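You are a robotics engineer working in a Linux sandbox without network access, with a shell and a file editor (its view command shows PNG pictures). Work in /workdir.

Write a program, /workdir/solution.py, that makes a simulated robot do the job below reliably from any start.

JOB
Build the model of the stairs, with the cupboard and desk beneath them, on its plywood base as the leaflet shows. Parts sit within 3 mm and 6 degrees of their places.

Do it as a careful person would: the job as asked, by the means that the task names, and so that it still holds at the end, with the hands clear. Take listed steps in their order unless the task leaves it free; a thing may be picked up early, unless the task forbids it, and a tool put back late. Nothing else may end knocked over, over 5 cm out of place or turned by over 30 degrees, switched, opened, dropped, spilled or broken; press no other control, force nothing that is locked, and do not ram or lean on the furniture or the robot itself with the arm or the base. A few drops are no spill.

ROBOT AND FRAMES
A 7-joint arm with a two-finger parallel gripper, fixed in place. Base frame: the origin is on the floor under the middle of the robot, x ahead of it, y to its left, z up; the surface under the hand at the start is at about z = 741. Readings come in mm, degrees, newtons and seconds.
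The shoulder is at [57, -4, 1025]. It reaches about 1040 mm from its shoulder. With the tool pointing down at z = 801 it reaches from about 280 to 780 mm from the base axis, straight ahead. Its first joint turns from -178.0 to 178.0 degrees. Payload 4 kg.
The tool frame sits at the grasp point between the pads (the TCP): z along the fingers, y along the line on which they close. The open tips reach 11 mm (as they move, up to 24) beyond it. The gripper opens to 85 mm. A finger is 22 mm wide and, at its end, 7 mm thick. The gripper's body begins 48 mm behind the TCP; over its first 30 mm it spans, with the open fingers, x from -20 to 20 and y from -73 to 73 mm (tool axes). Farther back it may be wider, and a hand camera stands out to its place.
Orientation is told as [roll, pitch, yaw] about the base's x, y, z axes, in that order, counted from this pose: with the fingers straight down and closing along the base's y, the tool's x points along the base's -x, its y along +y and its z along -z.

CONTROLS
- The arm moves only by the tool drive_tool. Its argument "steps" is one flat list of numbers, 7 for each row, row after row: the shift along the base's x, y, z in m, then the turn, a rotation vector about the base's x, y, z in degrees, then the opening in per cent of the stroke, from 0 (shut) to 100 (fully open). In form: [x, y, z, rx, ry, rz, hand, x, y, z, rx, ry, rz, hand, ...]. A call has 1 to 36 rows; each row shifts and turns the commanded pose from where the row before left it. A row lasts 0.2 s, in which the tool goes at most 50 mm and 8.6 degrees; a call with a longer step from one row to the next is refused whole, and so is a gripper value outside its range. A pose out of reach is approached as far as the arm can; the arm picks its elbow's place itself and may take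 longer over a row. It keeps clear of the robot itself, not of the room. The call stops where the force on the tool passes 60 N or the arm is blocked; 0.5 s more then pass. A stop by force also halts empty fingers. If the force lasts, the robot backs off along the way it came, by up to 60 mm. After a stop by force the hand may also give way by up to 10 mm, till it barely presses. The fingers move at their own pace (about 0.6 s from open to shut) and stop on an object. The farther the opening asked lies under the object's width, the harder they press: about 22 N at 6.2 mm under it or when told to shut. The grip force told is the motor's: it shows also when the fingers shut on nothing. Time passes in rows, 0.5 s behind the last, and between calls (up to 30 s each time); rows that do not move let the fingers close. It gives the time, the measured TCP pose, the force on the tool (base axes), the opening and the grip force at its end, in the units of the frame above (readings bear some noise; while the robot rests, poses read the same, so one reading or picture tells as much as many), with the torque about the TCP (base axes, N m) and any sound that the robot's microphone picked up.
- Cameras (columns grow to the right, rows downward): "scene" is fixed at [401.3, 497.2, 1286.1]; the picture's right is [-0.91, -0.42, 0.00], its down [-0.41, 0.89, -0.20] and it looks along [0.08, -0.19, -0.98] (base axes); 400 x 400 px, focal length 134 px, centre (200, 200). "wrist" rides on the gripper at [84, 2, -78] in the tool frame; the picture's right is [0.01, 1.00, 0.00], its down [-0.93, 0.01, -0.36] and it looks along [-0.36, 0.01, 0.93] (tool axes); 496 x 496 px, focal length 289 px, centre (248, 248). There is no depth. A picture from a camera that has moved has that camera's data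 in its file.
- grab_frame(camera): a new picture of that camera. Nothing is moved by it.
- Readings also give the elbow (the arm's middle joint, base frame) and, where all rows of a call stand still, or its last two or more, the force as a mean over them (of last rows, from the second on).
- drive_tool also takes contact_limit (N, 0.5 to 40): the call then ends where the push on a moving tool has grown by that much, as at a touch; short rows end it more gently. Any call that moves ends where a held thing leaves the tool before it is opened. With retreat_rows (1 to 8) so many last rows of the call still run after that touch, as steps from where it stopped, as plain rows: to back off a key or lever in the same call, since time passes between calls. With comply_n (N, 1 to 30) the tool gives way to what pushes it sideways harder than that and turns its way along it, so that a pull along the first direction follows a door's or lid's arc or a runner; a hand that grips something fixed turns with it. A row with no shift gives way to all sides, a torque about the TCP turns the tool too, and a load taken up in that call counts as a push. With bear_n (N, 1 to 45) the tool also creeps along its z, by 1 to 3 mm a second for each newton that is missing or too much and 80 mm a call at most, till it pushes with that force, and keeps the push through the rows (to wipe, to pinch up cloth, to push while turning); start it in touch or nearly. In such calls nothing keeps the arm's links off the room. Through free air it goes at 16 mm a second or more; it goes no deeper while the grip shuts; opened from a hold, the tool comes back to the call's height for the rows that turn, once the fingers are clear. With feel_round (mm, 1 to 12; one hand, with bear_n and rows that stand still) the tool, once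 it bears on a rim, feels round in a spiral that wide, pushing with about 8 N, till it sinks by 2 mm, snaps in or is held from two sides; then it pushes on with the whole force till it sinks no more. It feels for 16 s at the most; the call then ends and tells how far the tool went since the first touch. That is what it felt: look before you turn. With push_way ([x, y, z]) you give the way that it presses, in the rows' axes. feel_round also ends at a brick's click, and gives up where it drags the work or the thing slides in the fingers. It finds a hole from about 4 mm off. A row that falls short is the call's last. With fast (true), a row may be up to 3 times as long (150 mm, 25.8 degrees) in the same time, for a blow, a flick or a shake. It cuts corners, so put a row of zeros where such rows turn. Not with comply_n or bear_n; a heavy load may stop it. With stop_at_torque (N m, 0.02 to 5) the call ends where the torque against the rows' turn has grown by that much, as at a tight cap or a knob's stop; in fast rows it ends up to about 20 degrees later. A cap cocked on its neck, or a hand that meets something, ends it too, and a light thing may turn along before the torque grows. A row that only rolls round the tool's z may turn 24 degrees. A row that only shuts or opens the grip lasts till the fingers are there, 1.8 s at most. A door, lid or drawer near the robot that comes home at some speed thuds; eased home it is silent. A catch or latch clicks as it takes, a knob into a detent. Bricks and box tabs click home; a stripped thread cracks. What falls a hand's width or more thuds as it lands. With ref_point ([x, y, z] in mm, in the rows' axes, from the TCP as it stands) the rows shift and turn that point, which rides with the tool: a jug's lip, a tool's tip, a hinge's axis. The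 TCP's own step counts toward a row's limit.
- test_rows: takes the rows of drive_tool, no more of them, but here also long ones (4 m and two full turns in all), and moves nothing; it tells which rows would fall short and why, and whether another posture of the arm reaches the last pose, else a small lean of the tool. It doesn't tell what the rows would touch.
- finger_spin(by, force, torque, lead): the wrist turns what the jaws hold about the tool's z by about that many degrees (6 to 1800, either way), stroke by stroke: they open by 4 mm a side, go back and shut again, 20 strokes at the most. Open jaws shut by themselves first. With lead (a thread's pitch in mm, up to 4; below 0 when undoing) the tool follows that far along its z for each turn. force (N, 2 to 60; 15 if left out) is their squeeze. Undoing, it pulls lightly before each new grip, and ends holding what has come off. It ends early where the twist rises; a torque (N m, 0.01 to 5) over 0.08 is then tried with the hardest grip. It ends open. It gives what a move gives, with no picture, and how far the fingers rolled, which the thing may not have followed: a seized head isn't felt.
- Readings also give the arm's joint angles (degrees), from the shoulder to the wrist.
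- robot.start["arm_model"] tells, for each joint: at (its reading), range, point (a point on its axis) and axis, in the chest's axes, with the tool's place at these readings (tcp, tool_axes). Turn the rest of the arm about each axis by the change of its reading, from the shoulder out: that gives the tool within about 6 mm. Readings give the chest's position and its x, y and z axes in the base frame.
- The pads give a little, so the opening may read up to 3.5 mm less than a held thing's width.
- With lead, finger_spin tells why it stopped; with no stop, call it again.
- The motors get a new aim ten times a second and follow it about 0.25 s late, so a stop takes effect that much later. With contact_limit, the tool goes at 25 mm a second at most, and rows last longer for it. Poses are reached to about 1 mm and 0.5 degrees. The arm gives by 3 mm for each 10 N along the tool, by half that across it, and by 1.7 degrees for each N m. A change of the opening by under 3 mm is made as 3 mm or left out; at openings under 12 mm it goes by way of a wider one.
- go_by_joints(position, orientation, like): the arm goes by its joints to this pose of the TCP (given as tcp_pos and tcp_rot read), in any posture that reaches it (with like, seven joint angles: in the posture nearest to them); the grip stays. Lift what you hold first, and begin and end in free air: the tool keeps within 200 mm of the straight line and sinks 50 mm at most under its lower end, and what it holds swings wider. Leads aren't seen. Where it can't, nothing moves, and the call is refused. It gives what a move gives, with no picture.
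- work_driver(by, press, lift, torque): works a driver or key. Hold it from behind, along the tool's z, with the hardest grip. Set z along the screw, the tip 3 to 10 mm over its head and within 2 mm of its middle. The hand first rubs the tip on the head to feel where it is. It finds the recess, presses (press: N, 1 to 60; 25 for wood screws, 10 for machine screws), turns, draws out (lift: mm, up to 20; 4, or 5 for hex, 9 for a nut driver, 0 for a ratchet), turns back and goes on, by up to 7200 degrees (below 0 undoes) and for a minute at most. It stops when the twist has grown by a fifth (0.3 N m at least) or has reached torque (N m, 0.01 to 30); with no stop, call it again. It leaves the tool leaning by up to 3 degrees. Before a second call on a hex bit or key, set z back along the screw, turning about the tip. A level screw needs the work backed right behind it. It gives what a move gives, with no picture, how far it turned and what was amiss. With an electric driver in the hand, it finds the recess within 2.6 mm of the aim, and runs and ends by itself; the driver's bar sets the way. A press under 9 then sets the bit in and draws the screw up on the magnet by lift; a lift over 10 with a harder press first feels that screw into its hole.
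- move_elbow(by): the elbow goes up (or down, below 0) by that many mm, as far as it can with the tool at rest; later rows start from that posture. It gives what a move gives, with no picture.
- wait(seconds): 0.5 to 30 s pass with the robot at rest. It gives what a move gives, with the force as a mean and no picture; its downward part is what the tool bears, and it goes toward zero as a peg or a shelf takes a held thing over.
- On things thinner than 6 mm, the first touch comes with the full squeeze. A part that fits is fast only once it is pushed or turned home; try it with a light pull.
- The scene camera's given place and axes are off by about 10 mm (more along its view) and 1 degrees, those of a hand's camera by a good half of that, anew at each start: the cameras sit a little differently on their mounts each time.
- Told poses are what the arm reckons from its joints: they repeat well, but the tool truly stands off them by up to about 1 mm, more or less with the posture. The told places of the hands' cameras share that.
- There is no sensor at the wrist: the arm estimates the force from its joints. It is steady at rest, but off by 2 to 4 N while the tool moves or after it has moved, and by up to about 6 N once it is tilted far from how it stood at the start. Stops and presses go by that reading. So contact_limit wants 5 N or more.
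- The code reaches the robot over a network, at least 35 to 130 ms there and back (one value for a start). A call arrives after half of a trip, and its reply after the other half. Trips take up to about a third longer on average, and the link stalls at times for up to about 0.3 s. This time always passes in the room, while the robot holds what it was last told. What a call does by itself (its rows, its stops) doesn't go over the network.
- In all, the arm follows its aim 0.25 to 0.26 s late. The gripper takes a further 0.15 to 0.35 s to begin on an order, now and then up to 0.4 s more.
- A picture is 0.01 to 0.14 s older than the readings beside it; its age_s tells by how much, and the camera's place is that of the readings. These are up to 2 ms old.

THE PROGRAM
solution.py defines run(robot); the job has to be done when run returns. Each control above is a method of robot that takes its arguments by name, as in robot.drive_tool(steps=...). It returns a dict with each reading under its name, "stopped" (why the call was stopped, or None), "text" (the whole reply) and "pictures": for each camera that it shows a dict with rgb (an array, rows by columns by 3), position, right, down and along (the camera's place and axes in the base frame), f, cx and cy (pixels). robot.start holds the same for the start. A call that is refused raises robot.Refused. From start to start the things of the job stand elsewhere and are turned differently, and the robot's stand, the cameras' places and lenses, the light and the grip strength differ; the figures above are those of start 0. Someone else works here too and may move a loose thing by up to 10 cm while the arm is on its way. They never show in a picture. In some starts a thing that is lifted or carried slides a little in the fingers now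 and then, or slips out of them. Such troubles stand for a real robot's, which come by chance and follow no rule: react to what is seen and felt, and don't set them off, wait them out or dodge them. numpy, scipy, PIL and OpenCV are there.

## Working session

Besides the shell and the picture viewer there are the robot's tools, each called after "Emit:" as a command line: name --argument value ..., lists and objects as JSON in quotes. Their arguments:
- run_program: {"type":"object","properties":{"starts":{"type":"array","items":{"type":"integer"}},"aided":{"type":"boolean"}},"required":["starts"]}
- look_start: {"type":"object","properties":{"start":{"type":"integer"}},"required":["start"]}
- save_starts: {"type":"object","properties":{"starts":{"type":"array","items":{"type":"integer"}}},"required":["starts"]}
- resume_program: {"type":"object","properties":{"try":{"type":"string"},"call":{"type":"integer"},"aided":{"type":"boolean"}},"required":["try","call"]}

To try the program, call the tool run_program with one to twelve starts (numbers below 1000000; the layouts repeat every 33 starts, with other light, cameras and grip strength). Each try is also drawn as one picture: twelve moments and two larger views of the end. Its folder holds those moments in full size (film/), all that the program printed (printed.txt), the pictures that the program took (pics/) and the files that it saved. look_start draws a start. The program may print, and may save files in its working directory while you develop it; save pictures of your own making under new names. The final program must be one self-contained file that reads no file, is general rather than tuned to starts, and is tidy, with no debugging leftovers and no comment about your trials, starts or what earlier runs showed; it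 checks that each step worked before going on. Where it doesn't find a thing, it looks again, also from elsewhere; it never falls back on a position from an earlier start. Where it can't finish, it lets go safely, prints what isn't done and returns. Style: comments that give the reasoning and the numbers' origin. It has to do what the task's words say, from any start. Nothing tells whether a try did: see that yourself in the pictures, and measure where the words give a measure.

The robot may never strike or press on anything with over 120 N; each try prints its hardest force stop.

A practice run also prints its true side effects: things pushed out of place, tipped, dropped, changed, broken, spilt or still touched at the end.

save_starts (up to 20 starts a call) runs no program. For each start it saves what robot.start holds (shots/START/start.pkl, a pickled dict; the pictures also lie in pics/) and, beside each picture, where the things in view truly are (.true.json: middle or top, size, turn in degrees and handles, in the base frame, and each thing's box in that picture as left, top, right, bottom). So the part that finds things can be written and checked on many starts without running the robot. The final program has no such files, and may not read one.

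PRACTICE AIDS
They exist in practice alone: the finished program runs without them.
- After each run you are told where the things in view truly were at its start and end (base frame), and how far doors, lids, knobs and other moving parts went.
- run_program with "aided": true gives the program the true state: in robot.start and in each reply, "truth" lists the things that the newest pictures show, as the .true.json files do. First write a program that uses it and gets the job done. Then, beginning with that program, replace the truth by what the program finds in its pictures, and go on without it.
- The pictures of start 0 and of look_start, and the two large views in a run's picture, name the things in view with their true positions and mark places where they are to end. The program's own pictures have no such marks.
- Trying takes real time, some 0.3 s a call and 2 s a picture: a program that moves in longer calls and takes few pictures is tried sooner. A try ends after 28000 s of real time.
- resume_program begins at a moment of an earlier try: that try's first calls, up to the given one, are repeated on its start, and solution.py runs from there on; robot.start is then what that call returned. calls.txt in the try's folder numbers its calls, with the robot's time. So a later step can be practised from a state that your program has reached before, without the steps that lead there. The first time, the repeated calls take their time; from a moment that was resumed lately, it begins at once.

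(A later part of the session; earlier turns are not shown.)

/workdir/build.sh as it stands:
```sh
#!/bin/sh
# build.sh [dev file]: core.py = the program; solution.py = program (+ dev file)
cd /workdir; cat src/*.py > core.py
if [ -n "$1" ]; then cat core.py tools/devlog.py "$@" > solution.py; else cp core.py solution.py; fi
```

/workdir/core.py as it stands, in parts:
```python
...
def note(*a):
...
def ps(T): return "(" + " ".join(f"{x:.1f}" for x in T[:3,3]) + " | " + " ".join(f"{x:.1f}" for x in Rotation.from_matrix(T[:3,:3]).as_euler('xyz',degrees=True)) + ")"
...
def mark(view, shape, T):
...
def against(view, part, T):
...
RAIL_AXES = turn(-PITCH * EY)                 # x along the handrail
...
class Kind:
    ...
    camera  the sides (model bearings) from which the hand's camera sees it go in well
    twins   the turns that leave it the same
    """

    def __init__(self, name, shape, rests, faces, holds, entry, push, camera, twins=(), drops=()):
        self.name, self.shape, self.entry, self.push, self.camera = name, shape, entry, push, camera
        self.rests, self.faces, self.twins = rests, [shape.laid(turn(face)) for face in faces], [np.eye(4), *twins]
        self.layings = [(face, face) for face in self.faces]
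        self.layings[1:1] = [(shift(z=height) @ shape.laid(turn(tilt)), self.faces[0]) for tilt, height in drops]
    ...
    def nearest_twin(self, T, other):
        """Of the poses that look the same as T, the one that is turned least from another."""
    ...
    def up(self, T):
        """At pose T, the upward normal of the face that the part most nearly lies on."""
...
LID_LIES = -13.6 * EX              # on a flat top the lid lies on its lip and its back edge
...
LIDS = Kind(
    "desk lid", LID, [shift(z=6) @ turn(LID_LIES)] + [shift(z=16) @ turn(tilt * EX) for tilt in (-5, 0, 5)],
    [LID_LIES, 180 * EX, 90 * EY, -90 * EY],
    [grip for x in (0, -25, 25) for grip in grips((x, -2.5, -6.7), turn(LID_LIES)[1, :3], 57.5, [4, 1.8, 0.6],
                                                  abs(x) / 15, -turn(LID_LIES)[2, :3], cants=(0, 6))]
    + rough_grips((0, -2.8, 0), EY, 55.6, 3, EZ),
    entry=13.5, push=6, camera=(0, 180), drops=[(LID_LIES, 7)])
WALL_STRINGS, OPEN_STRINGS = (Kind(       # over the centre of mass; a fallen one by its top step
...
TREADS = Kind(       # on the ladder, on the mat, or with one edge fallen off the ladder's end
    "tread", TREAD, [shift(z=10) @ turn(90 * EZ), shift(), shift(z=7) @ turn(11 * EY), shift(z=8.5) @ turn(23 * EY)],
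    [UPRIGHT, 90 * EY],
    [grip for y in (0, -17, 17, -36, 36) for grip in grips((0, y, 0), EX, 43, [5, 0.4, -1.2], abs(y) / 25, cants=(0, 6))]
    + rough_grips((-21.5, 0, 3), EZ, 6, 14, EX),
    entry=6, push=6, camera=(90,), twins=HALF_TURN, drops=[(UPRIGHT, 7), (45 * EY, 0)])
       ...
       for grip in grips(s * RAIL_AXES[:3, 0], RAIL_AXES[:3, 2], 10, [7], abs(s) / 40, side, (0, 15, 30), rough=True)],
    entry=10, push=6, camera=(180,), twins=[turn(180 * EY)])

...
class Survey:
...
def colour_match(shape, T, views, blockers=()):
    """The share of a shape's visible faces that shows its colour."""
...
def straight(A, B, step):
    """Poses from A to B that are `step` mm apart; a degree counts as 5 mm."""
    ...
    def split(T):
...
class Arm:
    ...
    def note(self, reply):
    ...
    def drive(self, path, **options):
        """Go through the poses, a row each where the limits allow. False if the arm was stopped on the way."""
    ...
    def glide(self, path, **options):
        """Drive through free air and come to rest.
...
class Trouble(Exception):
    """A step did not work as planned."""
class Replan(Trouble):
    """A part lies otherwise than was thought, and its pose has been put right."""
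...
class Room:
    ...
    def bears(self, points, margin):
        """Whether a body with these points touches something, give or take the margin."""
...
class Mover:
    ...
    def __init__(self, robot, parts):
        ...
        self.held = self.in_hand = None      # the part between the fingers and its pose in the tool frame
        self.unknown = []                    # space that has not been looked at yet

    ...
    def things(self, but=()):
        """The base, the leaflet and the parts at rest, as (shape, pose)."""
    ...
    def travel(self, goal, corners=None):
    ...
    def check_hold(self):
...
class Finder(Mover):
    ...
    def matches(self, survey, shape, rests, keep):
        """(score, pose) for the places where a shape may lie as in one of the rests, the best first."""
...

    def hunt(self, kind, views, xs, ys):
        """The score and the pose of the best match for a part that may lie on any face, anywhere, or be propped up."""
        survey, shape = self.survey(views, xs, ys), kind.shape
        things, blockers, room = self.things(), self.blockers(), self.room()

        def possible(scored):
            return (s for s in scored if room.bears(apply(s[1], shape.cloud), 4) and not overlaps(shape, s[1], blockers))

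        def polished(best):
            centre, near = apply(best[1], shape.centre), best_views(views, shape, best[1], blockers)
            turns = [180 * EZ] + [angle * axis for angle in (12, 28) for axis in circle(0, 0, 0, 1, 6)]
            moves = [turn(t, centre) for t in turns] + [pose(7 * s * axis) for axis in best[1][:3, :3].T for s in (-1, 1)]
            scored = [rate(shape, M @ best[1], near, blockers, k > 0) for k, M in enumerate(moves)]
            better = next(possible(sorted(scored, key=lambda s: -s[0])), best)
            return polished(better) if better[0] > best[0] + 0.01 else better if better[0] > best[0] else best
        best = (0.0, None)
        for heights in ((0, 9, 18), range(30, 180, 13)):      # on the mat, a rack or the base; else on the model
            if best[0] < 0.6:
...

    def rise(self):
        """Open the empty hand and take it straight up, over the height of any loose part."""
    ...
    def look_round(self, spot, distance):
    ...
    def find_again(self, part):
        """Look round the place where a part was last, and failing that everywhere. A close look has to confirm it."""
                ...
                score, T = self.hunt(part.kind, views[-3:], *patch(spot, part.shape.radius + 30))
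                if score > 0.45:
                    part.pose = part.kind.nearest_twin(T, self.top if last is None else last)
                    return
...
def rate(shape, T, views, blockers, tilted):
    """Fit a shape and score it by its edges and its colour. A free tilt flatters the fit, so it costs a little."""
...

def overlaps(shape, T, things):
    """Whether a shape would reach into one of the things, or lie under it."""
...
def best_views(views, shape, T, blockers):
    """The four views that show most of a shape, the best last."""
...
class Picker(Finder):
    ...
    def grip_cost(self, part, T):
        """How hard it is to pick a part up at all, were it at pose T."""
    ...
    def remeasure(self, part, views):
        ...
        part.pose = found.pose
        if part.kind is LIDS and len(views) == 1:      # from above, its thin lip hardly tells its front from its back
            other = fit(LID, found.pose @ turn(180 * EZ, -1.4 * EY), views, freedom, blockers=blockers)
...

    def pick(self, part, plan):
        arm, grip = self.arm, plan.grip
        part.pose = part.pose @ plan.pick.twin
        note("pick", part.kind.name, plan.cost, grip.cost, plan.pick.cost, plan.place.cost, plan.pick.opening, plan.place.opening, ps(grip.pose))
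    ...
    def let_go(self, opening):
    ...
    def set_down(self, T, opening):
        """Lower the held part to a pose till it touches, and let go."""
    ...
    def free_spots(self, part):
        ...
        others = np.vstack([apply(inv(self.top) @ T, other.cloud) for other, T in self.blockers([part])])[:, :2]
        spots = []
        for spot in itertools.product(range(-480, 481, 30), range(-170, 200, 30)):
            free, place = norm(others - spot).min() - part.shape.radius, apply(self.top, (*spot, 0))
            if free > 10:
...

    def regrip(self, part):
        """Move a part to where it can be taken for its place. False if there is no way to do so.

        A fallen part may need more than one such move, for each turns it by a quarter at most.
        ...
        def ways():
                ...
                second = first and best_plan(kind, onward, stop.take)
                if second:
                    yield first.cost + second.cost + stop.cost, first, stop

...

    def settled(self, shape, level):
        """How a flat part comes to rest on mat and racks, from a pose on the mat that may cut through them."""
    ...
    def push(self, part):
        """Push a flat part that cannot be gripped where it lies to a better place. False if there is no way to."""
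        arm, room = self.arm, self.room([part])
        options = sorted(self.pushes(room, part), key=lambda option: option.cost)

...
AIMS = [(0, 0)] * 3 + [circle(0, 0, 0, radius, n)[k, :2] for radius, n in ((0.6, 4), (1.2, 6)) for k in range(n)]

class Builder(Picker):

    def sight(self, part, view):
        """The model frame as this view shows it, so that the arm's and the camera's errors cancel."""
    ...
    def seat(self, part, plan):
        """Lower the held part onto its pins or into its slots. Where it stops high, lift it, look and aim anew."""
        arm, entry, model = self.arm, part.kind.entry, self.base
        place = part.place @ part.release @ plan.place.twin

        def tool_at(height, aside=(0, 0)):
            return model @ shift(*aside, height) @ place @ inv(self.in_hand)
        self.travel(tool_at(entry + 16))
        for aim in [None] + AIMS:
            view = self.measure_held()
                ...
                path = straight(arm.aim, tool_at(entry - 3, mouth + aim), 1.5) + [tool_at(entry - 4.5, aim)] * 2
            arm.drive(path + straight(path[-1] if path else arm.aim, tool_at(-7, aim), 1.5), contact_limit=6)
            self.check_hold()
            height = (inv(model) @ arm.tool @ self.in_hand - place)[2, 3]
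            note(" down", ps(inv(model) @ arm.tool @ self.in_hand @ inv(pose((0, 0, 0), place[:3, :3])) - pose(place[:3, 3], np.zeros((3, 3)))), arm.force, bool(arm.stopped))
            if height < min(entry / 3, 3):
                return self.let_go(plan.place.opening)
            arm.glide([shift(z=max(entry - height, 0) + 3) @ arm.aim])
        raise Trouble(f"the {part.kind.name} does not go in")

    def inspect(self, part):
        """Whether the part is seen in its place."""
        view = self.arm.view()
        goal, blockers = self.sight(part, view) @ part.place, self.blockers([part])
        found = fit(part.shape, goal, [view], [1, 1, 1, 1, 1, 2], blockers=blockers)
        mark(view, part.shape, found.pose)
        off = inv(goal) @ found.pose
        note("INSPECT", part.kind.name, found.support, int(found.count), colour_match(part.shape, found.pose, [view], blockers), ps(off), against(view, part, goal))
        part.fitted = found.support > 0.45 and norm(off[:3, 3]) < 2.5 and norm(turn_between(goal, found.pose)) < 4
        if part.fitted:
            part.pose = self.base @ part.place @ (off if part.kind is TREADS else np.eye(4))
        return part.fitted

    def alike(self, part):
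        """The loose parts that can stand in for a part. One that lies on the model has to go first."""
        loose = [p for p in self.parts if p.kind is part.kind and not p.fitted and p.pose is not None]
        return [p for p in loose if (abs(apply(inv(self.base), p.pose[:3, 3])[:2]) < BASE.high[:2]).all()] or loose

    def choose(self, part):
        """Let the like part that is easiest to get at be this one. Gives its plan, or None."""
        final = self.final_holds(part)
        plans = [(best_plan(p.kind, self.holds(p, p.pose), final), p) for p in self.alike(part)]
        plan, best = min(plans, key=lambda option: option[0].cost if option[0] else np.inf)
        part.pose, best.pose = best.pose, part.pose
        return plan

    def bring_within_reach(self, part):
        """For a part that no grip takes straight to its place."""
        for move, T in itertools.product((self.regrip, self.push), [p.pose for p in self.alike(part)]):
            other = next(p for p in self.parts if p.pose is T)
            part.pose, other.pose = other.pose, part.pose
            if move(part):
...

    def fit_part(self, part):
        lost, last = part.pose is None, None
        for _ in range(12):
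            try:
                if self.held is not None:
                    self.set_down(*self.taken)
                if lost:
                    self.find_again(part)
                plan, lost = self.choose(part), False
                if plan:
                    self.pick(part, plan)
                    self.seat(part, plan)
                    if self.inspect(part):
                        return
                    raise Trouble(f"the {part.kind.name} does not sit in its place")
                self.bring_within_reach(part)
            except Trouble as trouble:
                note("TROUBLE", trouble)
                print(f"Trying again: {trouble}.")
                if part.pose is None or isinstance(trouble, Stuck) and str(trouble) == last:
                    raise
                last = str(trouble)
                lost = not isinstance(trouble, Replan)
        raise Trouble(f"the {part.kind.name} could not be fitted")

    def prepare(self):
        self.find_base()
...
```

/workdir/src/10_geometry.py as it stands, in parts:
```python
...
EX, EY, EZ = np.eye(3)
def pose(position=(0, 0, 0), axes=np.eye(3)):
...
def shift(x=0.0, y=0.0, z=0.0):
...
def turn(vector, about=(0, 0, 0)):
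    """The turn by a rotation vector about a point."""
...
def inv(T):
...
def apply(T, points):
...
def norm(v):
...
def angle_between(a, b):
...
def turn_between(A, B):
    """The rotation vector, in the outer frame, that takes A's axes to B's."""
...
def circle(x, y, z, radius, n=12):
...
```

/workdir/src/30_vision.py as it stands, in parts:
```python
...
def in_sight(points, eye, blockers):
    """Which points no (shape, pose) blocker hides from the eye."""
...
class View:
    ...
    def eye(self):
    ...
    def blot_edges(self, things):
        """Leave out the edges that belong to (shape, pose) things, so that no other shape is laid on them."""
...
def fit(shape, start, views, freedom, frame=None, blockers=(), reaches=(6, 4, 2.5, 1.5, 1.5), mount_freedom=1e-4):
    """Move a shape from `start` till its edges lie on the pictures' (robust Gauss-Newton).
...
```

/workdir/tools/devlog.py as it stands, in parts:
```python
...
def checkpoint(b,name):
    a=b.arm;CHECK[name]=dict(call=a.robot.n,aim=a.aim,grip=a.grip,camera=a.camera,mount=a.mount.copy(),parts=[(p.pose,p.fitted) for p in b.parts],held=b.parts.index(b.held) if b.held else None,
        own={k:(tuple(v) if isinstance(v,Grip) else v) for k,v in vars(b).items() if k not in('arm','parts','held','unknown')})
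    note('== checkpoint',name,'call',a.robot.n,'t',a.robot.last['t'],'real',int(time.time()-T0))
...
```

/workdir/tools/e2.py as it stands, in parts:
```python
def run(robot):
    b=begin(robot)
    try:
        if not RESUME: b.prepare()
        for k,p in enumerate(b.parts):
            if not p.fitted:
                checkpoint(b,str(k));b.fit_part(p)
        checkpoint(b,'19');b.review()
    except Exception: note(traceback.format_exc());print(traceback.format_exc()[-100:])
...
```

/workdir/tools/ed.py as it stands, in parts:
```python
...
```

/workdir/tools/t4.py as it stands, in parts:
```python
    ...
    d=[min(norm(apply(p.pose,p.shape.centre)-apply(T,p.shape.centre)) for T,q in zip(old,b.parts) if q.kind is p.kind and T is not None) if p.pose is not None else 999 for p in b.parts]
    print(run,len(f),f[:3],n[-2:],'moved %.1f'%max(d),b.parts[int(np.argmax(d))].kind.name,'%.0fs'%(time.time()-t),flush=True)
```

```bash
cd /workdir/tools; python3 - <<'E'
from ed import sub
sub('70_',
'''            wanted = [p for p in self.parts if p.kind is kind]
''','''            wanted = [p for p in self.parts if p.kind is kind]
            for view in views:
                view.blot_edges(self.things())
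''')
E
cd ..; ./build.sh tools/e2.py; cd tools; sed -i 's/^    print(run,len(f)/    if os.environ.get("V"): print("\\n".join(l for l in NOTES if l.startswith("   next") and float(re.search(r" (-?\\d\\.\\d\\d) ",l)[1])>.38))\n    print(run,len(f)/' t4.py; export V=1; (python3 t4.py 008_start2 010_start0 011_start1 011_start3 > /tmp/a.txt &) ; python3 t4.py 011_start4 011_start5 011_start6 011_start12; sleep 5; cat /tmp/a.txt
```

```text
   next desk well 0.42 (388.0 -78.8 1.6 | 0.1 0.0 179.9)
   next tread 0.45 (-372.8 -193.6 13.7 | -0.1 0.0 -128.2)
   next handrail 0.40 (1.2 -190.2 13.2 | -92.2 2.4 -49.3)
011_start4 19 [(0.58, 'newepost'), (0.61, 'hand0.61'), (0.61, 'newepost')] [(0.42, 'deskwell'), (0.45, 'trea0.45')] moved 0.4 baluster 35s
   next desk well 0.39 (354.5 -92.6 1.4 | -0.0 0.0 -13.1)
   next tread 0.45 (348.0 -91.2 9.6 | -0.1 1.0 76.9)
   next desk lid 0.45 (-92.6 279.0 5.9 | -13.6 -0.0 -177.4)
   next handrail 0.43 (-40.1 -155.3 17.4 | 90.0 -0.0 -151.2)
011_start5 19 [(0.54, 'newepost'), (0.55, 'newepost'), (0.61, 'hand0.61')] [(0.45, 'desklid'), (0.45, 'trea0.45')] moved 0.2 tread 36s
   next desk well 0.51 (-374.4 -162.1 6.3 | 0.0 -0.0 -20.5)
   next tread 0.50 (-373.2 -159.2 4.1 | 0.0 -0.0 -110.6)
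   next handrail 0.40 (-52.1 -159.5 18.1 | 90.1 0.0 -146.4)
011_start6 19 [(0.63, 'hand0.63'), (0.65, 'newepost'), (0.67, 'newepost')] [(0.5, 'trea0.50'), (0.51, 'deskwell')] moved 0.3 desk lid 35s
   next wall string 0.42 (-269.6 -43.3 2.1 | -0.0 -0.0 89.9)
   next desk well 0.42 (-473.0 -15.7 -4.5 | 0.0 0.0 96.2)
   next tread 0.50 (-464.3 -9.3 -1.1 | 0.0 0.0 5.5)
   next handrail 0.46 (-16.5 -164.5 17.2 | 88.5 0.7 -144.1)
011_start12 19 [(0.56, 'newepost'), (0.58, 'hand0.58'), (0.58, 'newepost')] [(0.46, 'hand0.46'), (0.5, 'trea0.50')] moved 0.2 handrail 35s
   next desk well 0.40 (391.0 -94.1 0.8 | -0.1 0.0 13.9)
   next tread 0.53 (-339.6 -171.2 3.8 | -0.0 0.0 87.6)
   next handrail 0.52 (-55.6 -166.9 16.8 | -95.2 -3.5 147.1)
008_start2 19 [(0.59, 'newepost'), (0.6, 'hand0.60'), (0.63, 'newepost')] [(0.52, 'hand0.52'), (0.53, 'trea0.53')] moved 0.7 handrail 36s
   next desk well 0.40 (389.3 -108.8 0.9 | 0.2 -0.1 -179.1)
   next tread 0.45 (-411.4 -209.6 10.2 | 0.0 0.0 173.4)
   next handrail 0.51 (-10.7 -177.2 14.9 | 94.1 1.4 16.1)
010_start0 19 [(0.59, 'deskleg'), (0.6, 'balu0.60'), (0.6, 'wallstri')] [(0.45, 'trea0.45'), (0.51, 'hand0.51')] moved 1.5 handrail 36s
   next desk well 0.46 (355.3 -100.3 1.2 | 0.0 0.0 -7.6)
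   next tread 0.51 (-335.3 105.8 2.1 | -0.3 -8.2 0.5)
   next handrail 0.44 (67.9 -167.0 18.1 | -90.1 0.1 -33.0)
011_start1 19 [(0.67, 'hand0.67'), (0.72, 'deskleg'), (0.72, 'newepost')] [(0.46, 'deskwell'), (0.51, 'trea0.51')] moved 0.2 baluster 35s
   next desk well 0.40 (215.1 -75.1 1.3 | -0.0 -0.0 -169.0)
   next tread 0.48 (-299.2 213.6 -0.7 | 0.0 -0.0 27.9)
   next handrail 0.52 (-55.1 -153.0 17.2 | -90.0 -0.0 146.5)
011_start3 19 [(0.61, 'newepost'), (0.63, 'newepost'), (0.65, 'balu0.65')] [(0.48, 'trea0.48'), (0.52, 'hand0.52')] moved 0.5 handrail 34s
```

```bash
cd /workdir/tools; python3 - <<'E'
from ed import sub
sub('70_',
'''            for view in views:
                view.blot_edges(self.things())
''','',
('    def hunt(self, kind','    def rise'),
'''    def hunt(self, kind, views, xs, ys):
        """The score and the pose of the best match for a part that may lie on any face, anywhere, or be propped up."""
        survey, shape = self.survey(views, xs, ys), kind.shape
        blockers, room, best = self.blockers(), self.room(), (0.0, None)
        for heights in ((0, 9, 18), range(30, 180, 13)):      # on the mat, a rack or the base; else on the model
            if best[0] < 0.6:
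                rests = kind.rests + [shift(z=height) @ face for face in kind.faces for height in heights]
                for _, start in self.matches(survey, shape, rests, 3)[:8:2]:
                    score, T = polish(shape, start, best_views(views, shape, start, blockers), blockers)
                    if score > best[0] and room.bears(apply(T, shape.cloud), 4) and not overlaps(shape, T, blockers):
                        best = score, T
        note(" hunt", [view.id for view in views], best[0], best[1] is not None and ps(inv(self.top) @ best[1]))
        if best[1] is not None:
            for view in views: mark(view, shape, best[1])
        return best

''',
'''                if score > 0.45:
                    part.pose''','''                if score > 0.42:
                    part.pose''',
'''def overlaps(''','''def polish(shape, T, views, blockers):
    """Like rate, from a rough start: turn, tip and shift the shape for as long as that betters its score."""
    best, gain = rate(shape, T, views, blockers, True), 1.0
    while gain > 0.01:
        score, T = best
        centre = apply(T, shape.centre)
        moves = [(turn(yaw * EZ, centre), False) for yaw in (0, 180)]
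        moves += [(turn(angle * axis, centre), True) for angle in (12, 28) for axis in circle(0, 0, 0, 1, 6)]
        moves += [(pose(step * axis), True) for step in (-7, 7) for axis in T[:3, :3].T]
        best = max([best] + [rate(shape, M @ T, views, blockers, tilted) for M, tilted in moves], key=lambda s: s[0])
        gain = best[0] - score
    return best


def overlaps(''')
sub('25_',
'''    twins   the turns that leave it the same
''','''    twins   the turns that leave it the same
    decoy   a turn that leaves it looking nearly the same from afar
''',
'twins=(), drops=()):','twins=(), drops=(), decoy=None):',
'''        self.layings = [(face''','''        self.decoy, self.layings = decoy, [(face''',
'drops=[(LID_LIES, 7)])','drops=[(LID_LIES, 7)], decoy=turn(180 * EZ, -1.4 * EY))',
'twins=[turn(180 * EY)])','twins=[turn(180 * EY)], decoy=turn(180 * RAIL_AXES[:3, 0]))')
sub('80_',
('        if part.kind is LIDS and len(views)','    def pick'),
'''        if part.kind.decoy is not None and len(views) == 1:
            other = fit(part.shape, found.pose @ part.kind.decoy, views, freedom, blockers=blockers)
            note(" decoy", other.support * colour_match(part.shape, other.pose, views, blockers), found.support * colour)
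            if other.support * colour_match(part.shape, other.pose, views, blockers) > found.support * colour + 0.04:
                part.pose = other.pose
                raise Replan(f"the {part.kind.name} lies the other way round")

''',
'''        arm, grip = self.arm, plan.grip
''','''        arm, grip, self.handled = self.arm, plan.grip, part
''',
'''        arm, room = self.arm, self.room([part])
''','''        arm, room, self.handled = self.arm, self.room([part]), part
''',
'''            free, place = norm(others - spot).min() - part.shape.radius, apply''','''            free, place = norm(others - spot).min() - size, apply''',
'''        spots = []
        for spot in itertools''','''        size, spots = norm((part.shape.high - part.shape.centre)[:2]) if part.shape.flat_sided else part.shape.radius, []
        for spot in itertools''',
'''    def regrip(self, part):
        """Move a part to where it can be taken for its place. False if there is no way to do so.
''','''    def regrip(self, part, suits=lambda T: True):
        """Move a part to a pose that suits and from which it can be taken for its place. False if there is no way.
''',
'''                if second:
''','''                if second and suits(stop.rest):
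''',
'''    def settled(self''','''    def clear_way(self, part):
        """Set aside a loose part that keeps the hand from this one. False if that would not help."""
        def frees(other, T):
            T, other.pose = other.pose, T
            cost, other.pose = self.grip_cost(part, part.pose), T
            return cost < np.inf
        loose = [p for p in self.parts if p is not part and not p.fitted and p.pose is not None]
        return any(frees(other, None) and self.regrip(other, functools.partial(frees, other)) for other in loose)

    def settled(self''')
sub('60_','''        self.unknown = []  ''','''        self.handled = None                  # the part that the hand last went for
        self.unknown = []  ''')
sub('90_',
('            arm.drive(path + straight(path[-1]','    def choose'),
'''            arm.drive(path + straight(path[-1] if path else arm.aim, tool_at(-7, aim), 1.5), contact_limit=6)
            note(" down", ps(inv(model) @ arm.tool @ self.in_hand @ inv(pose((0, 0, 0), place[:3, :3])) - pose(place[:3, 3], np.zeros((3, 3)))), arm.force, bool(arm.stopped))
            if height() > home:
                arm.drive([arm.aim] * 2, bear_n=part.kind.push, feel_round=2.5, push_way=[0, 0, -1])
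                arm.aim = arm.tool
                note(" felt", ps(inv(model) @ arm.tool @ self.in_hand @ inv(pose((0, 0, 0), place[:3, :3])) - pose(place[:3, 3], np.zeros((3, 3)))), arm.force, bool(arm.stopped))
            if height() < home:
                return self.let_go(plan.place.opening)
            arm.glide([shift(z=max(entry - height(), 0) + 3) @ arm.aim])
        raise Trouble(f"the {part.kind.name} does not go in")

    def inspect(self, part):
        """See that the part is in its place. If the first glance leaves a doubt, look from all round."""
        def in_place(score, T):
            off = inv(goal) @ part.kind.nearest_twin(T, goal)
            note("INSPECT", part.kind.name, score, ps(off), against(view, part, goal))
            part.fitted = score > 0.45 and is_small(part.shape, off)
            part.pose = self.base @ part.place @ (np.eye(4) if part.fitted and part.kind is not TREADS else off)
            return part.fitted
        view = self.arm.view()
        goal, blockers = self.sight(part, view) @ part.place, self.blockers([part])
        found = fit(part.shape, goal, [view], [1, 1, 1, 1, 1, 2], blockers=blockers)
        mark(view, part.shape, found.pose)
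        if not in_place(found.support, found.pose):
            self.rise()
            views = self.look_round(apply(goal, part.shape.centre), 150 + part.shape.radius)
            score, T = polish(part.shape, goal, views, blockers)
            for view in views: mark(view, part.shape, T)
            if not in_place(score, T):
                raise (Replan if score > 0.55 else Trouble)(f"the {part.kind.name} does not sit in its place")

    def alike(self, part):
        """The loose parts that can stand in for a part. One that lies on the model or on another has to go first."""
        def on_top(p):
            points = apply(p.pose, p.shape.skin)
            return in_sight(points, points[0] - 1e4 * EZ, self.things([p])).mean() < 0.9
        loose = [p for p in self.parts if p.kind is part.kind and not p.fitted and p.pose is not None]
        return list(filter(on_top, loose)) or loose

''',
'''        self.travel(tool_at(entry + 16))
''','''
        def height():
            self.check_hold()
            return (inv(model) @ arm.tool @ self.in_hand - place)[2, 3]
        self.travel(tool_at(entry + 16))
''',
'''        place = part.place @ part.release @ plan.place.twin
''','''        place, home = part.place @ part.release @ plan.place.twin, min(entry / 3, 3)
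''',
'''class Builder(Picker):
''','''def is_small(shape, off):
    """Whether an offset lies well inside the job's 3 mm and 6 degrees. A round post may be turned any way."""
    angle = norm(turn_between(np.eye(4), off)) if shape.flat_sided else angle_between(off[:3, 2], EZ)
    return norm(apply(off, shape.centre) - shape.centre) < 2.5 and angle < 4


class Builder(Picker):
''',
'(self.regrip, self.push)','(self.regrip, self.push, self.clear_way)',
('    def fit_part(self','    def prepare'),
'''    def fit_part(self, part):
        self.handled, lost, last = part, part.pose is None, None
        for _ in range(12):
            try:
                if self.held is not None:
                    self.set_down(*self.taken)
                if lost:
                    self.find_again(self.handled)
                plan, lost = self.choose(part), False
                if plan:
                    self.pick(part, plan)
                    self.seat(part, plan)
                    return self.inspect(part)
                self.bring_within_reach(part)
            except Trouble as trouble:
                note("TROUBLE", trouble)
                print(f"Trying again: {trouble}.")
                if self.handled.pose is None or isinstance(trouble, Stuck) and str(trouble) == last:
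                    raise
                last = str(trouble)
                lost = not isinstance(trouble, Replan)
        raise Trouble(f"the {part.kind.name} could not be fitted")

''')
E
cat > e3.py <<'E'
# aims off by 1.4 mm, to try the feeling
_rng=np.random.default_rng(1);_seat=Builder.seat
def _seat2(self,part,plan):
    a=_rng.uniform(0,6.28);AIMS[0]=1.4*np.array([np.cos(a),np.sin(a)]);note(' aim off',AIMS[0]);return _seat(self,part,plan)
Builder.seat=_seat2
E
cd ..; ./build.sh tools/e2.py tools/e3.py; cd tools; python3 t11.py -v 011_start3
```

```text
stopover 4.07 0 (-390.0 -20.0 -18.0 | 0.0 0.0 -40.0)
stopover 6.53 0 (301.0 -10.0 -1.2 | -37.8 27.2 -19.5)
011_start3 0:1.6 1:1.0 2:2.6 3:R4.8(7s) 4:1.8 5:1.7 6:1.7 7:3.3 8:1.7 9:2.8 10:3.0 11:3.5 12:1.0 13:1.0 14:1.0 15:1.1 16:1.2 17:1.0 18:R2.2
```

Emit:
run_program --starts '[3,4,7,9]' --aided true

```text
start 3: the program crashed; ended at 880 s after 441 calls; force stops 0; side effects: none; picture: runs/012_start3/film.png
truly, at the start (base frame, mm): model cupboard middle [437.0, 553.0, 770.0], turned -31.0 degrees; model desk leg middle [178.0, 468.0, 769.0], turned -25.0 degrees; model desk well middle [122.0, 734.0, 749.0], turned 67.0 degrees; model desk lid middle [362.0, 793.0, 745.0], turned -112.0 degrees; wall string middle [210.0, 623.0, 827.0], turned 40.0 degrees; open string middle [269.0, 584.0, 823.0], turned 34.0 degrees; stair tread middle [487.0, 211.0, 755.0], turned 51.0 degrees; newel post middle [473.0, 62.0, 801.0], turned -50.0 degrees; stair tread middle [562.0, 82.0, 755.0], turned 45.0 degrees; baluster middle [447.0, 93.0, 795.0], turned -50.0 degrees; stair tread middle [552.0, 249.0, 755.0], turned 35.0 degrees; baluster middle [420.0, 125.0, 795.0], turned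 -50.0 degrees; stair tread middle [631.0, 134.0, 755.0], turned 38.0 degrees; baluster middle [391.0, 160.0, 795.0], turned -50.0 degrees; stair tread middle [605.0, 295.0, 755.0], turned 33.0 degrees; baluster middle [525.0, 1.0, 795.0], turned -50.0 degrees
truly, at the end (base frame, mm): model cupboard middle [396.0, 433.0, 788.0], turned -49.0 degrees; model desk leg middle [457.0, 361.0, 779.0], turned -50.0 degrees; model desk well middle [434.0, 388.0, 807.0], turned 130.0 degrees; model desk lid middle [432.0, 386.0, 809.0], turned -50.0 degrees; wall string middle [430.0, 455.0, 834.0], turned -50.0 degrees; open string middle [369.0, 404.0, 831.0], turned -50.0 degrees; stair tread middle [463.0, 355.0, 913.0], turned -51.0 degrees; newel post middle [432.0, 329.0, 953.0], turned -20.0 degrees; stair tread middle [385.0, 446.0, 835.0], turned -50.0 degrees; baluster middle [406.0, 359.0, 921.0], turned 10.0 degrees; stair tread middle [334.0, 507.0, 783.0], turned -50.0 degrees; baluster middle [355.0, 420.0, 869.0], turned -35.0 degrees; stair tread middle [436.0, 385.0, 887.0], turned -51.0 degrees; baluster middle [329.0, 451.0, 843.0], turned -35.0 degrees; stair tread middle [359.0, 476.0, 809.0], turned -51.0 degrees; baluster middle [380.0, 390.0, 895.0], turned 10.0 degrees
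Traceback (most recent call last):
  File "solution.py", line 1870, in run
    checkpoint(b,'end');finish(b)
                        ~~~~~~^^^
  File "solution.py", line 1859, in finish
    pickle.dump(dict(log=LOG,base=b.base,mount=b.arm.mount,marks=MARKS,check=CHECK),open('log.pkl','wb'))
    ~~~~~~~~~~~^^^^^^^^^^^^^^^^^^^^^^^^^^^^^^^^^^^^^^^^^^^^^^^^^^^^^^^^^^^^^^^^^^^^^^^^^^^^^^^^^^^^^^^^^^
_pickle.PicklingError: Can't pickle <class '<run_path>.Part'>: import of module '<run_path>' failed

start 4: the program crashed; ended at 887 s after 427 calls; force stops 0; side effects: none; picture: runs/012_start4/film.png
truly, at the start (base frame, mm): model cupboard middle [791.0, 471.0, 765.0], turned 68.0 degrees; model desk leg middle [354.0, 260.0, 764.0], turned -79.0 degrees; model desk well middle [619.0, 439.0, 744.0], turned -101.0 degrees; model desk lid middle [367.0, 447.0, 750.0], turned -127.0 degrees; wall string middle [538.0, 292.0, 822.0], turned 2.0 degrees; open string middle [536.0, 347.0, 819.0], turned 2.0 degrees; stair tread middle [475.0, -95.0, 746.0], turned 4.0 degrees; newel post middle [389.0, -127.0, 796.0], turned -88.0 degrees; stair tread middle [494.0, -306.0, 750.0], turned 2.0 degrees; baluster middle [391.0, -215.0, 790.0], turned -88.0 degrees; stair tread middle [556.0, -141.0, 750.0], turned -1.0 degrees; baluster middle [392.0, -255.0, 790.0], turned -88.0 degrees; stair tread middle [575.0, -296.0, 750.0], turned 10.0 degrees; baluster middle [390.0, -173.0, 790.0], turned -88.0 degrees; stair tread middle [638.0, -137.0, 750.0], turned 19.0 degrees; baluster middle [395.0, -335.0, 790.0], turned -88.0 degrees
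truly, at the end (base frame, mm): model cupboard middle [563.0, 84.0, 784.0], turned -88.0 degrees; model desk leg middle [566.0, -11.0, 775.0], turned -88.0 degrees; model desk well middle [565.0, 24.0, 803.0], turned 92.0 degrees; model desk lid middle [562.0, 24.0, 805.0], turned -88.0 degrees; wall string middle [604.0, 79.0, 829.0], turned -89.0 degrees; open string middle [524.0, 77.0, 826.0], turned -88.0 degrees; stair tread middle [565.0, 21.0, 882.0], turned 91.0 degrees; newel post middle [527.0, -20.0, 948.0], turned -73.0 degrees; stair tread middle [563.0, 100.0, 830.0], turned -88.0 degrees; baluster middle [522.0, 139.0, 838.0], turned -58.0 degrees; stair tread middle [561.0, 180.0, 778.0], turned -88.0 degrees; baluster middle [525.0, 19.0, 916.0], turned -30.0 degrees; stair tread middle [562.0, 140.0, 804.0], turned -89.0 degrees; baluster middle [524.0, 59.0, 890.0], turned -1.0 degrees; stair tread middle [566.0, -19.0, 908.0], turned -88.0 degrees; baluster middle [523.0, 99.0, 864.0], turned -29.0 degrees
Trying again: the handrail slipped out of the fingers.
Traceback (most recent call last):
  File "solution.py", line 1870, in run
    checkpoint(b,'end');finish(b)
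                        ~~~~~~^^^
  File "solution.py", line 1859, in finish
    pickle.dump(dict(log=LOG,base=b.base,mount=b.arm.mount,marks=MARKS,check=CHECK),open('log.pkl','wb'))
    ~~~~~~~~~~~^^^^^^^^^^^^^^^^^^^^^^^^^^^^^^^^^^^^^^^^^^^^^^^^^^^^^^^^^^^^^^^^^^^^^^^^^^^^^^^^^^^^^^^^^^
_pickle.PicklingError: Can't pickle <class '<run_path>.Part'>: import of module '<run_path>' failed

start 7: the program crashed; ended at 1046 s after 499 calls; force stops 0; side effects: none; picture: runs/012_start7/film.png
truly, at the start (base frame, mm): model cupboard middle [213.0, 852.0, 762.0], turned -75.0 degrees; model desk leg middle [30.0, 499.0, 761.0], turned -70.0 degrees; model desk well middle [33.0, 765.0, 741.0], turned -105.0 degrees; model desk lid middle [-93.0, 694.0, 743.0], turned 124.0 degrees; wall string middle [127.0, 637.0, 819.0], turned -134.0 degrees; open string middle [69.0, 668.0, 813.0], turned -137.0 degrees; stair tread middle [360.0, 267.0, 744.0], turned 56.0 degrees; newel post middle [464.0, 89.0, 792.0], turned -44.0 degrees; stair tread middle [500.0, 186.0, 747.0], turned 46.0 degrees; baluster middle [377.0, 172.0, 786.0], turned -44.0 degrees; stair tread middle [455.0, 320.0, 747.0], turned 41.0 degrees; baluster middle [314.0, 233.0, 786.0], turned -44.0 degrees; stair tread middle [570.0, 237.0, 747.0], turned 42.0 degrees; baluster middle [435.0, 117.0, 786.0], turned -44.0 degrees; stair tread middle [523.0, 380.0, 747.0], turned 39.0 degrees; baluster middle [406.0, 144.0, 786.0], turned -44.0 degrees
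truly, at the end (base frame, mm): model cupboard middle [291.0, 505.0, 780.0], turned -44.0 degrees; model desk leg middle [359.0, 440.0, 771.0], turned -44.0 degrees; model desk well middle [334.0, 464.0, 799.0], turned -44.0 degrees; model desk lid middle [332.0, 462.0, 801.0], turned -44.0 degrees; wall string middle [323.0, 531.0, 826.0], turned -44.0 degrees; open string middle [267.0, 473.0, 823.0], turned -44.0 degrees; stair tread middle [366.0, 434.0, 905.0], turned 136.0 degrees; newel post middle [194.0, 544.0, 814.0], turned 80.0 degrees; stair tread middle [251.0, 545.0, 801.0], turned -44.0 degrees; baluster middle [280.0, 461.0, 886.0], turned 29.0 degrees; stair tread middle [279.0, 518.0, 827.0], turned -44.0 degrees; baluster middle [310.0, 433.0, 912.0], turned -45.0 degrees; stair tread middle [337.0, 462.0, 879.0], turned 136.0 degrees; baluster middle [251.0, 489.0, 860.0], turned 16.0 degrees; stair tread middle [308.0, 490.0, 853.0], turned -44.0 degrees; baluster middle [223.0, 516.0, 834.0], turned -15.0 degrees
Trying again: the desk leg slipped out of the fingers.
Trying again: the tread slipped out of the fingers.
Trying again: the handrail is not where it was.
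Traceback (most recent call last):
  File "solution.py", line 1870, in run
    checkpoint(b,'end');finish(b)
                        ~~~~~~^^^
  File "solution.py", line 1859, in finish
    pickle.dump(dict(log=LOG,base=b.base,mount=b.arm.mount,marks=MARKS,check=CHECK),open('log.pkl','wb'))
    ~~~~~~~~~~~^^^^^^^^^^^^^^^^^^^^^^^^^^^^^^^^^^^^^^^^^^^^^^^^^^^^^^^^^^^^^^^^^^^^^^^^^^^^^^^^^^^^^^^^^^
_pickle.PicklingError: Can't pickle <class '<run_path>.Part'>: import of module '<run_path>' failed

start 9: the program crashed; ended at 1658 s after 664 calls; force stops 0; side effects: sm rail is still touched; picture: runs/012_start9/film.png
truly, at the start (base frame, mm): model cupboard middle [236.0, 695.0, 778.0], turned 138.0 degrees; model desk leg middle [140.0, 433.0, 777.0], turned -77.0 degrees; model desk well middle [138.0, 742.0, 757.0], turned -102.0 degrees; model desk lid middle [34.0, 661.0, 753.0], turned 152.0 degrees; wall string middle [270.0, 562.0, 835.0], turned -136.0 degrees; open string middle [222.0, 608.0, 832.0], turned -141.0 degrees; stair tread middle [485.0, 220.0, 760.0], turned 60.0 degrees; newel post middle [592.0, 5.0, 808.0], turned -46.0 degrees; stair tread middle [590.0, 153.0, 763.0], turned 45.0 degrees; baluster middle [508.0, 91.0, 802.0], turned -46.0 degrees; stair tread middle [580.0, 254.0, 763.0], turned 39.0 degrees; baluster middle [536.0, 63.0, 802.0], turned -46.0 degrees; stair tread middle [680.0, 162.0, 763.0], turned 57.0 degrees; baluster middle [446.0, 154.0, 802.0], turned -46.0 degrees; stair tread middle [651.0, 311.0, 763.0], turned 39.0 degrees; baluster middle [479.0, 121.0, 802.0], turned -46.0 degrees
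truly, at the end (base frame, mm): model cupboard middle [431.0, 427.0, 796.0], turned -46.0 degrees; model desk lid middle [470.0, 382.0, 817.0], turned -46.0 degrees; wall string middle [463.0, 451.0, 842.0], turned -46.0 degrees; open string middle [407.0, 395.0, 839.0], turned -46.0 degrees; stair tread middle [364.0, 496.0, 791.0], turned -45.0 degrees; newel post middle [335.0, 468.0, 830.0], turned 103.0 degrees; stair tread middle [391.0, 467.0, 817.0], turned -46.0 degrees; baluster middle [391.0, 410.0, 876.0], turned -16.0 degrees; stair tread middle [475.0, 381.0, 895.0], turned -45.0 degrees; baluster middle [447.0, 353.0, 928.0], turned 14.0 degrees; stair tread middle [447.0, 410.0, 869.0], turned -45.0 degrees; baluster middle [419.0, 382.0, 902.0], turned -15.0 degrees; stair tread middle [419.0, 438.0, 843.0], turned -45.0 degrees; baluster middle [363.0, 439.0, 850.0], turned -15.0 degrees; stair tread middle [503.0, 353.0, 921.0], turned -45.0 degrees; newel post middle [475.0, 325.0, 960.0], turned 0.0 degrees
Trying again: the handrail is not where it was.
Trying again: there is no free way for the arm.
Trying again: there is no free way for the arm.
Trying again: there is no free way for the arm.
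Trying again: there is no free way for the arm.
Trying again: there is no free way for the arm.
Trying again: there is no free way for the arm.
Trying again: there is no free way for the arm.
Trying again: there is no free way for the arm.
Trying again: there is no free way for the arm.
Trying again: there is no free way for the arm.
e(f"the {part.kind.name} could not be fitted")
<run_path>.Trouble: the handrail could not be fitted

Traceback (most recent call last):
  File "solution.py", line 1870, in run
    checkpoint(b,'end');finish(b)
                        ~~~~~~^^^
  File "solution.py", line 1859, in finish
    pickle.dump(dict(log=LOG,base=b.base,mount=b.arm.mount,marks=MARKS,check=CHECK),open('log.pkl','wb'))
    ~~~~~~~~~~~^^^^^^^^^^^^^^^^^^^^^^^^^^^^^^^^^^^^^^^^^^^^^^^^^^^^^^^^^^^^^^^^^^^^^^^^^^^^^^^^^^^^^^^^^^
_pickle.PicklingError: Can't pickle <class '<run_path>.Part'>: import of module '<run_path>' failed
```

```bash
cd /workdir; python3 - <<'E'
s=open('tools/devlog.py').read()
s=s.replace("not in('arm','parts','held','unknown')","not in('arm','parts','held','unknown','handled')")
a,b=s.strip().split('\n')[-2:]
s=s.replace(a+'\n'+b,b+'\n'+a)
open('tools/devlog.py','w').write(s)
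E
ls runs/012_start9 runs/012_start9/film; ls runs/012_start9/pics | wc -l; ls runs/012_start9/pics | tail -5; grep -n feel runs/012_start9/calls.txt | head -3 | cut -c1-300; tail -60 runs/012_start9/calls.txt | cut -c1-130 | head -20; du -sh runs
```

```text
runs/012_start9:
calls.txt
film
film.png
log.pkl
pics
printed.txt
solution.py

runs/012_start9/film:
00_0s.png
01_43s.png
02_113s.png
03_176s.png
04_250s.png
05_354s.png
06_494s.png
07_682s.png
08_966s.png
09_1194s.png
10_1448s.png
11_1658s.png
468
713_wrist.png
715_wrist.json
715_wrist.png
719_wrist.json
719_wrist.png
605 1471.7 s drive_tool
606 1471.8 s grab_frame
607 1474.2 s drive_tool
608 1475.9 s drive_tool
609 1477.7 s drive_tool
610 1477.7 s grab_frame
611 1479.4 s drive_tool
612 1479.4 s grab_frame
613 1483.3 s drive_tool
614 1484.0 s drive_tool
615 1485.6 s drive_tool
616 1487.2 s drive_tool
617 1489.3 s drive_tool
618 1497.1 s drive_tool
619 1497.2 s grab_frame
620 1500.3 s drive_tool
621 1500.4 s grab_frame
622 1503.8 s drive_tool
623 1503.8 s grab_frame
624 1539.0 s drive_tool
1.2G	runs
```

View /workdir/runs/012_start9/film.png

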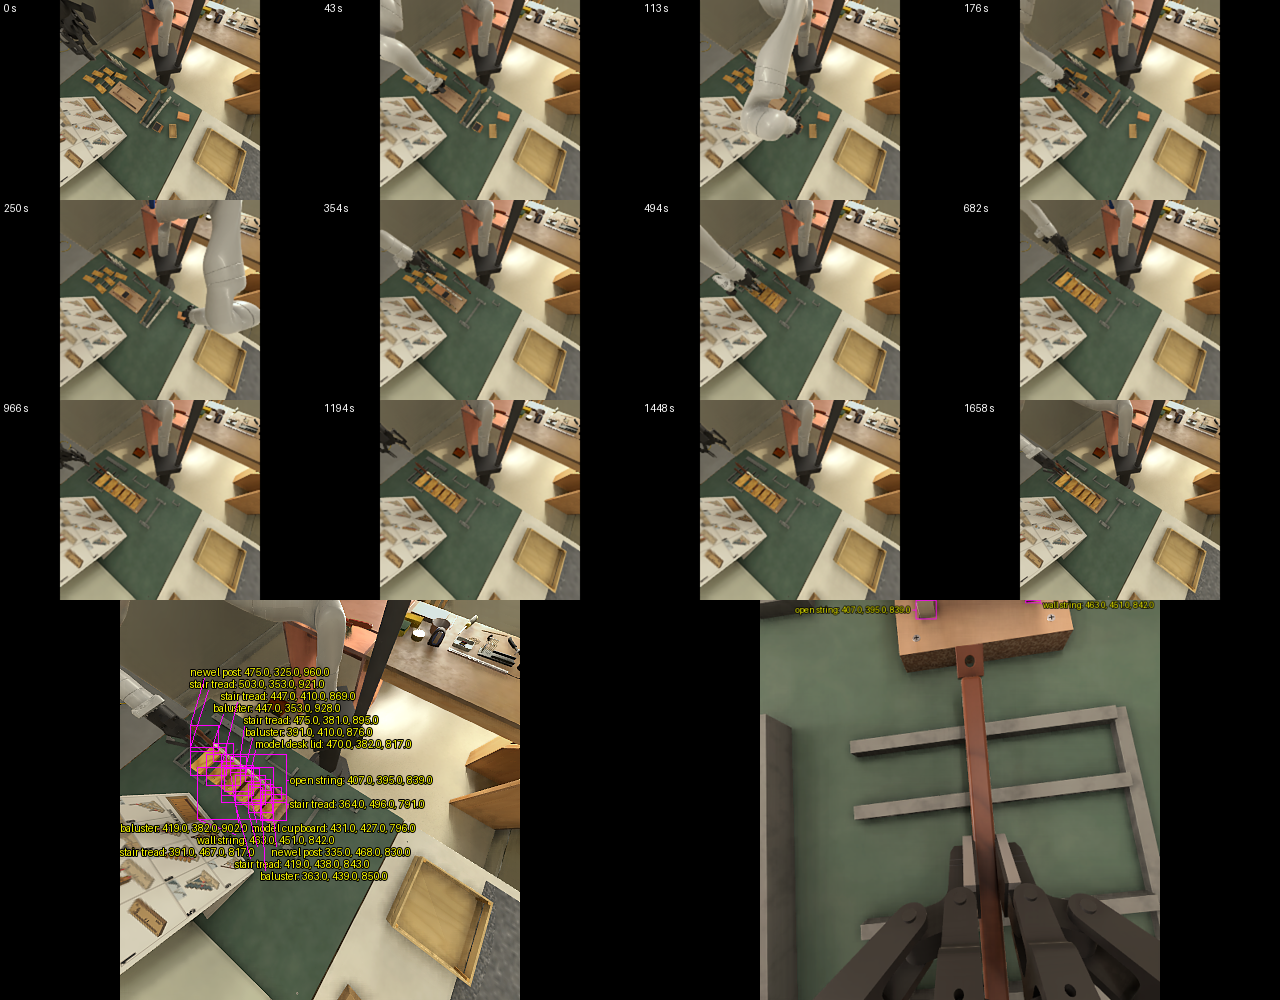

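```bash
cd /workdir; rm -rf runs/*/pics; du -sh runs; ./build.sh tools/e2.py tools/e3.py; tail -22 solution.py | head -6
```

```text
320M	runs
def restore(b,c):
    a=b.arm;a.aim,a.grip,a.camera,a.mount=c['aim'],c['grip'],c['camera'],c['mount'];vars(b).update(c['own'])
    for p,(T,f) in zip(b.parts,c['parts']): p.pose,p.fitted=T,f
    b.held=None if c['held'] is None else b.parts[c['held']];b.unknown=[]
def finish(b):
    open('notes.txt','w').write('\n'.join(NOTES)+'\n')
```

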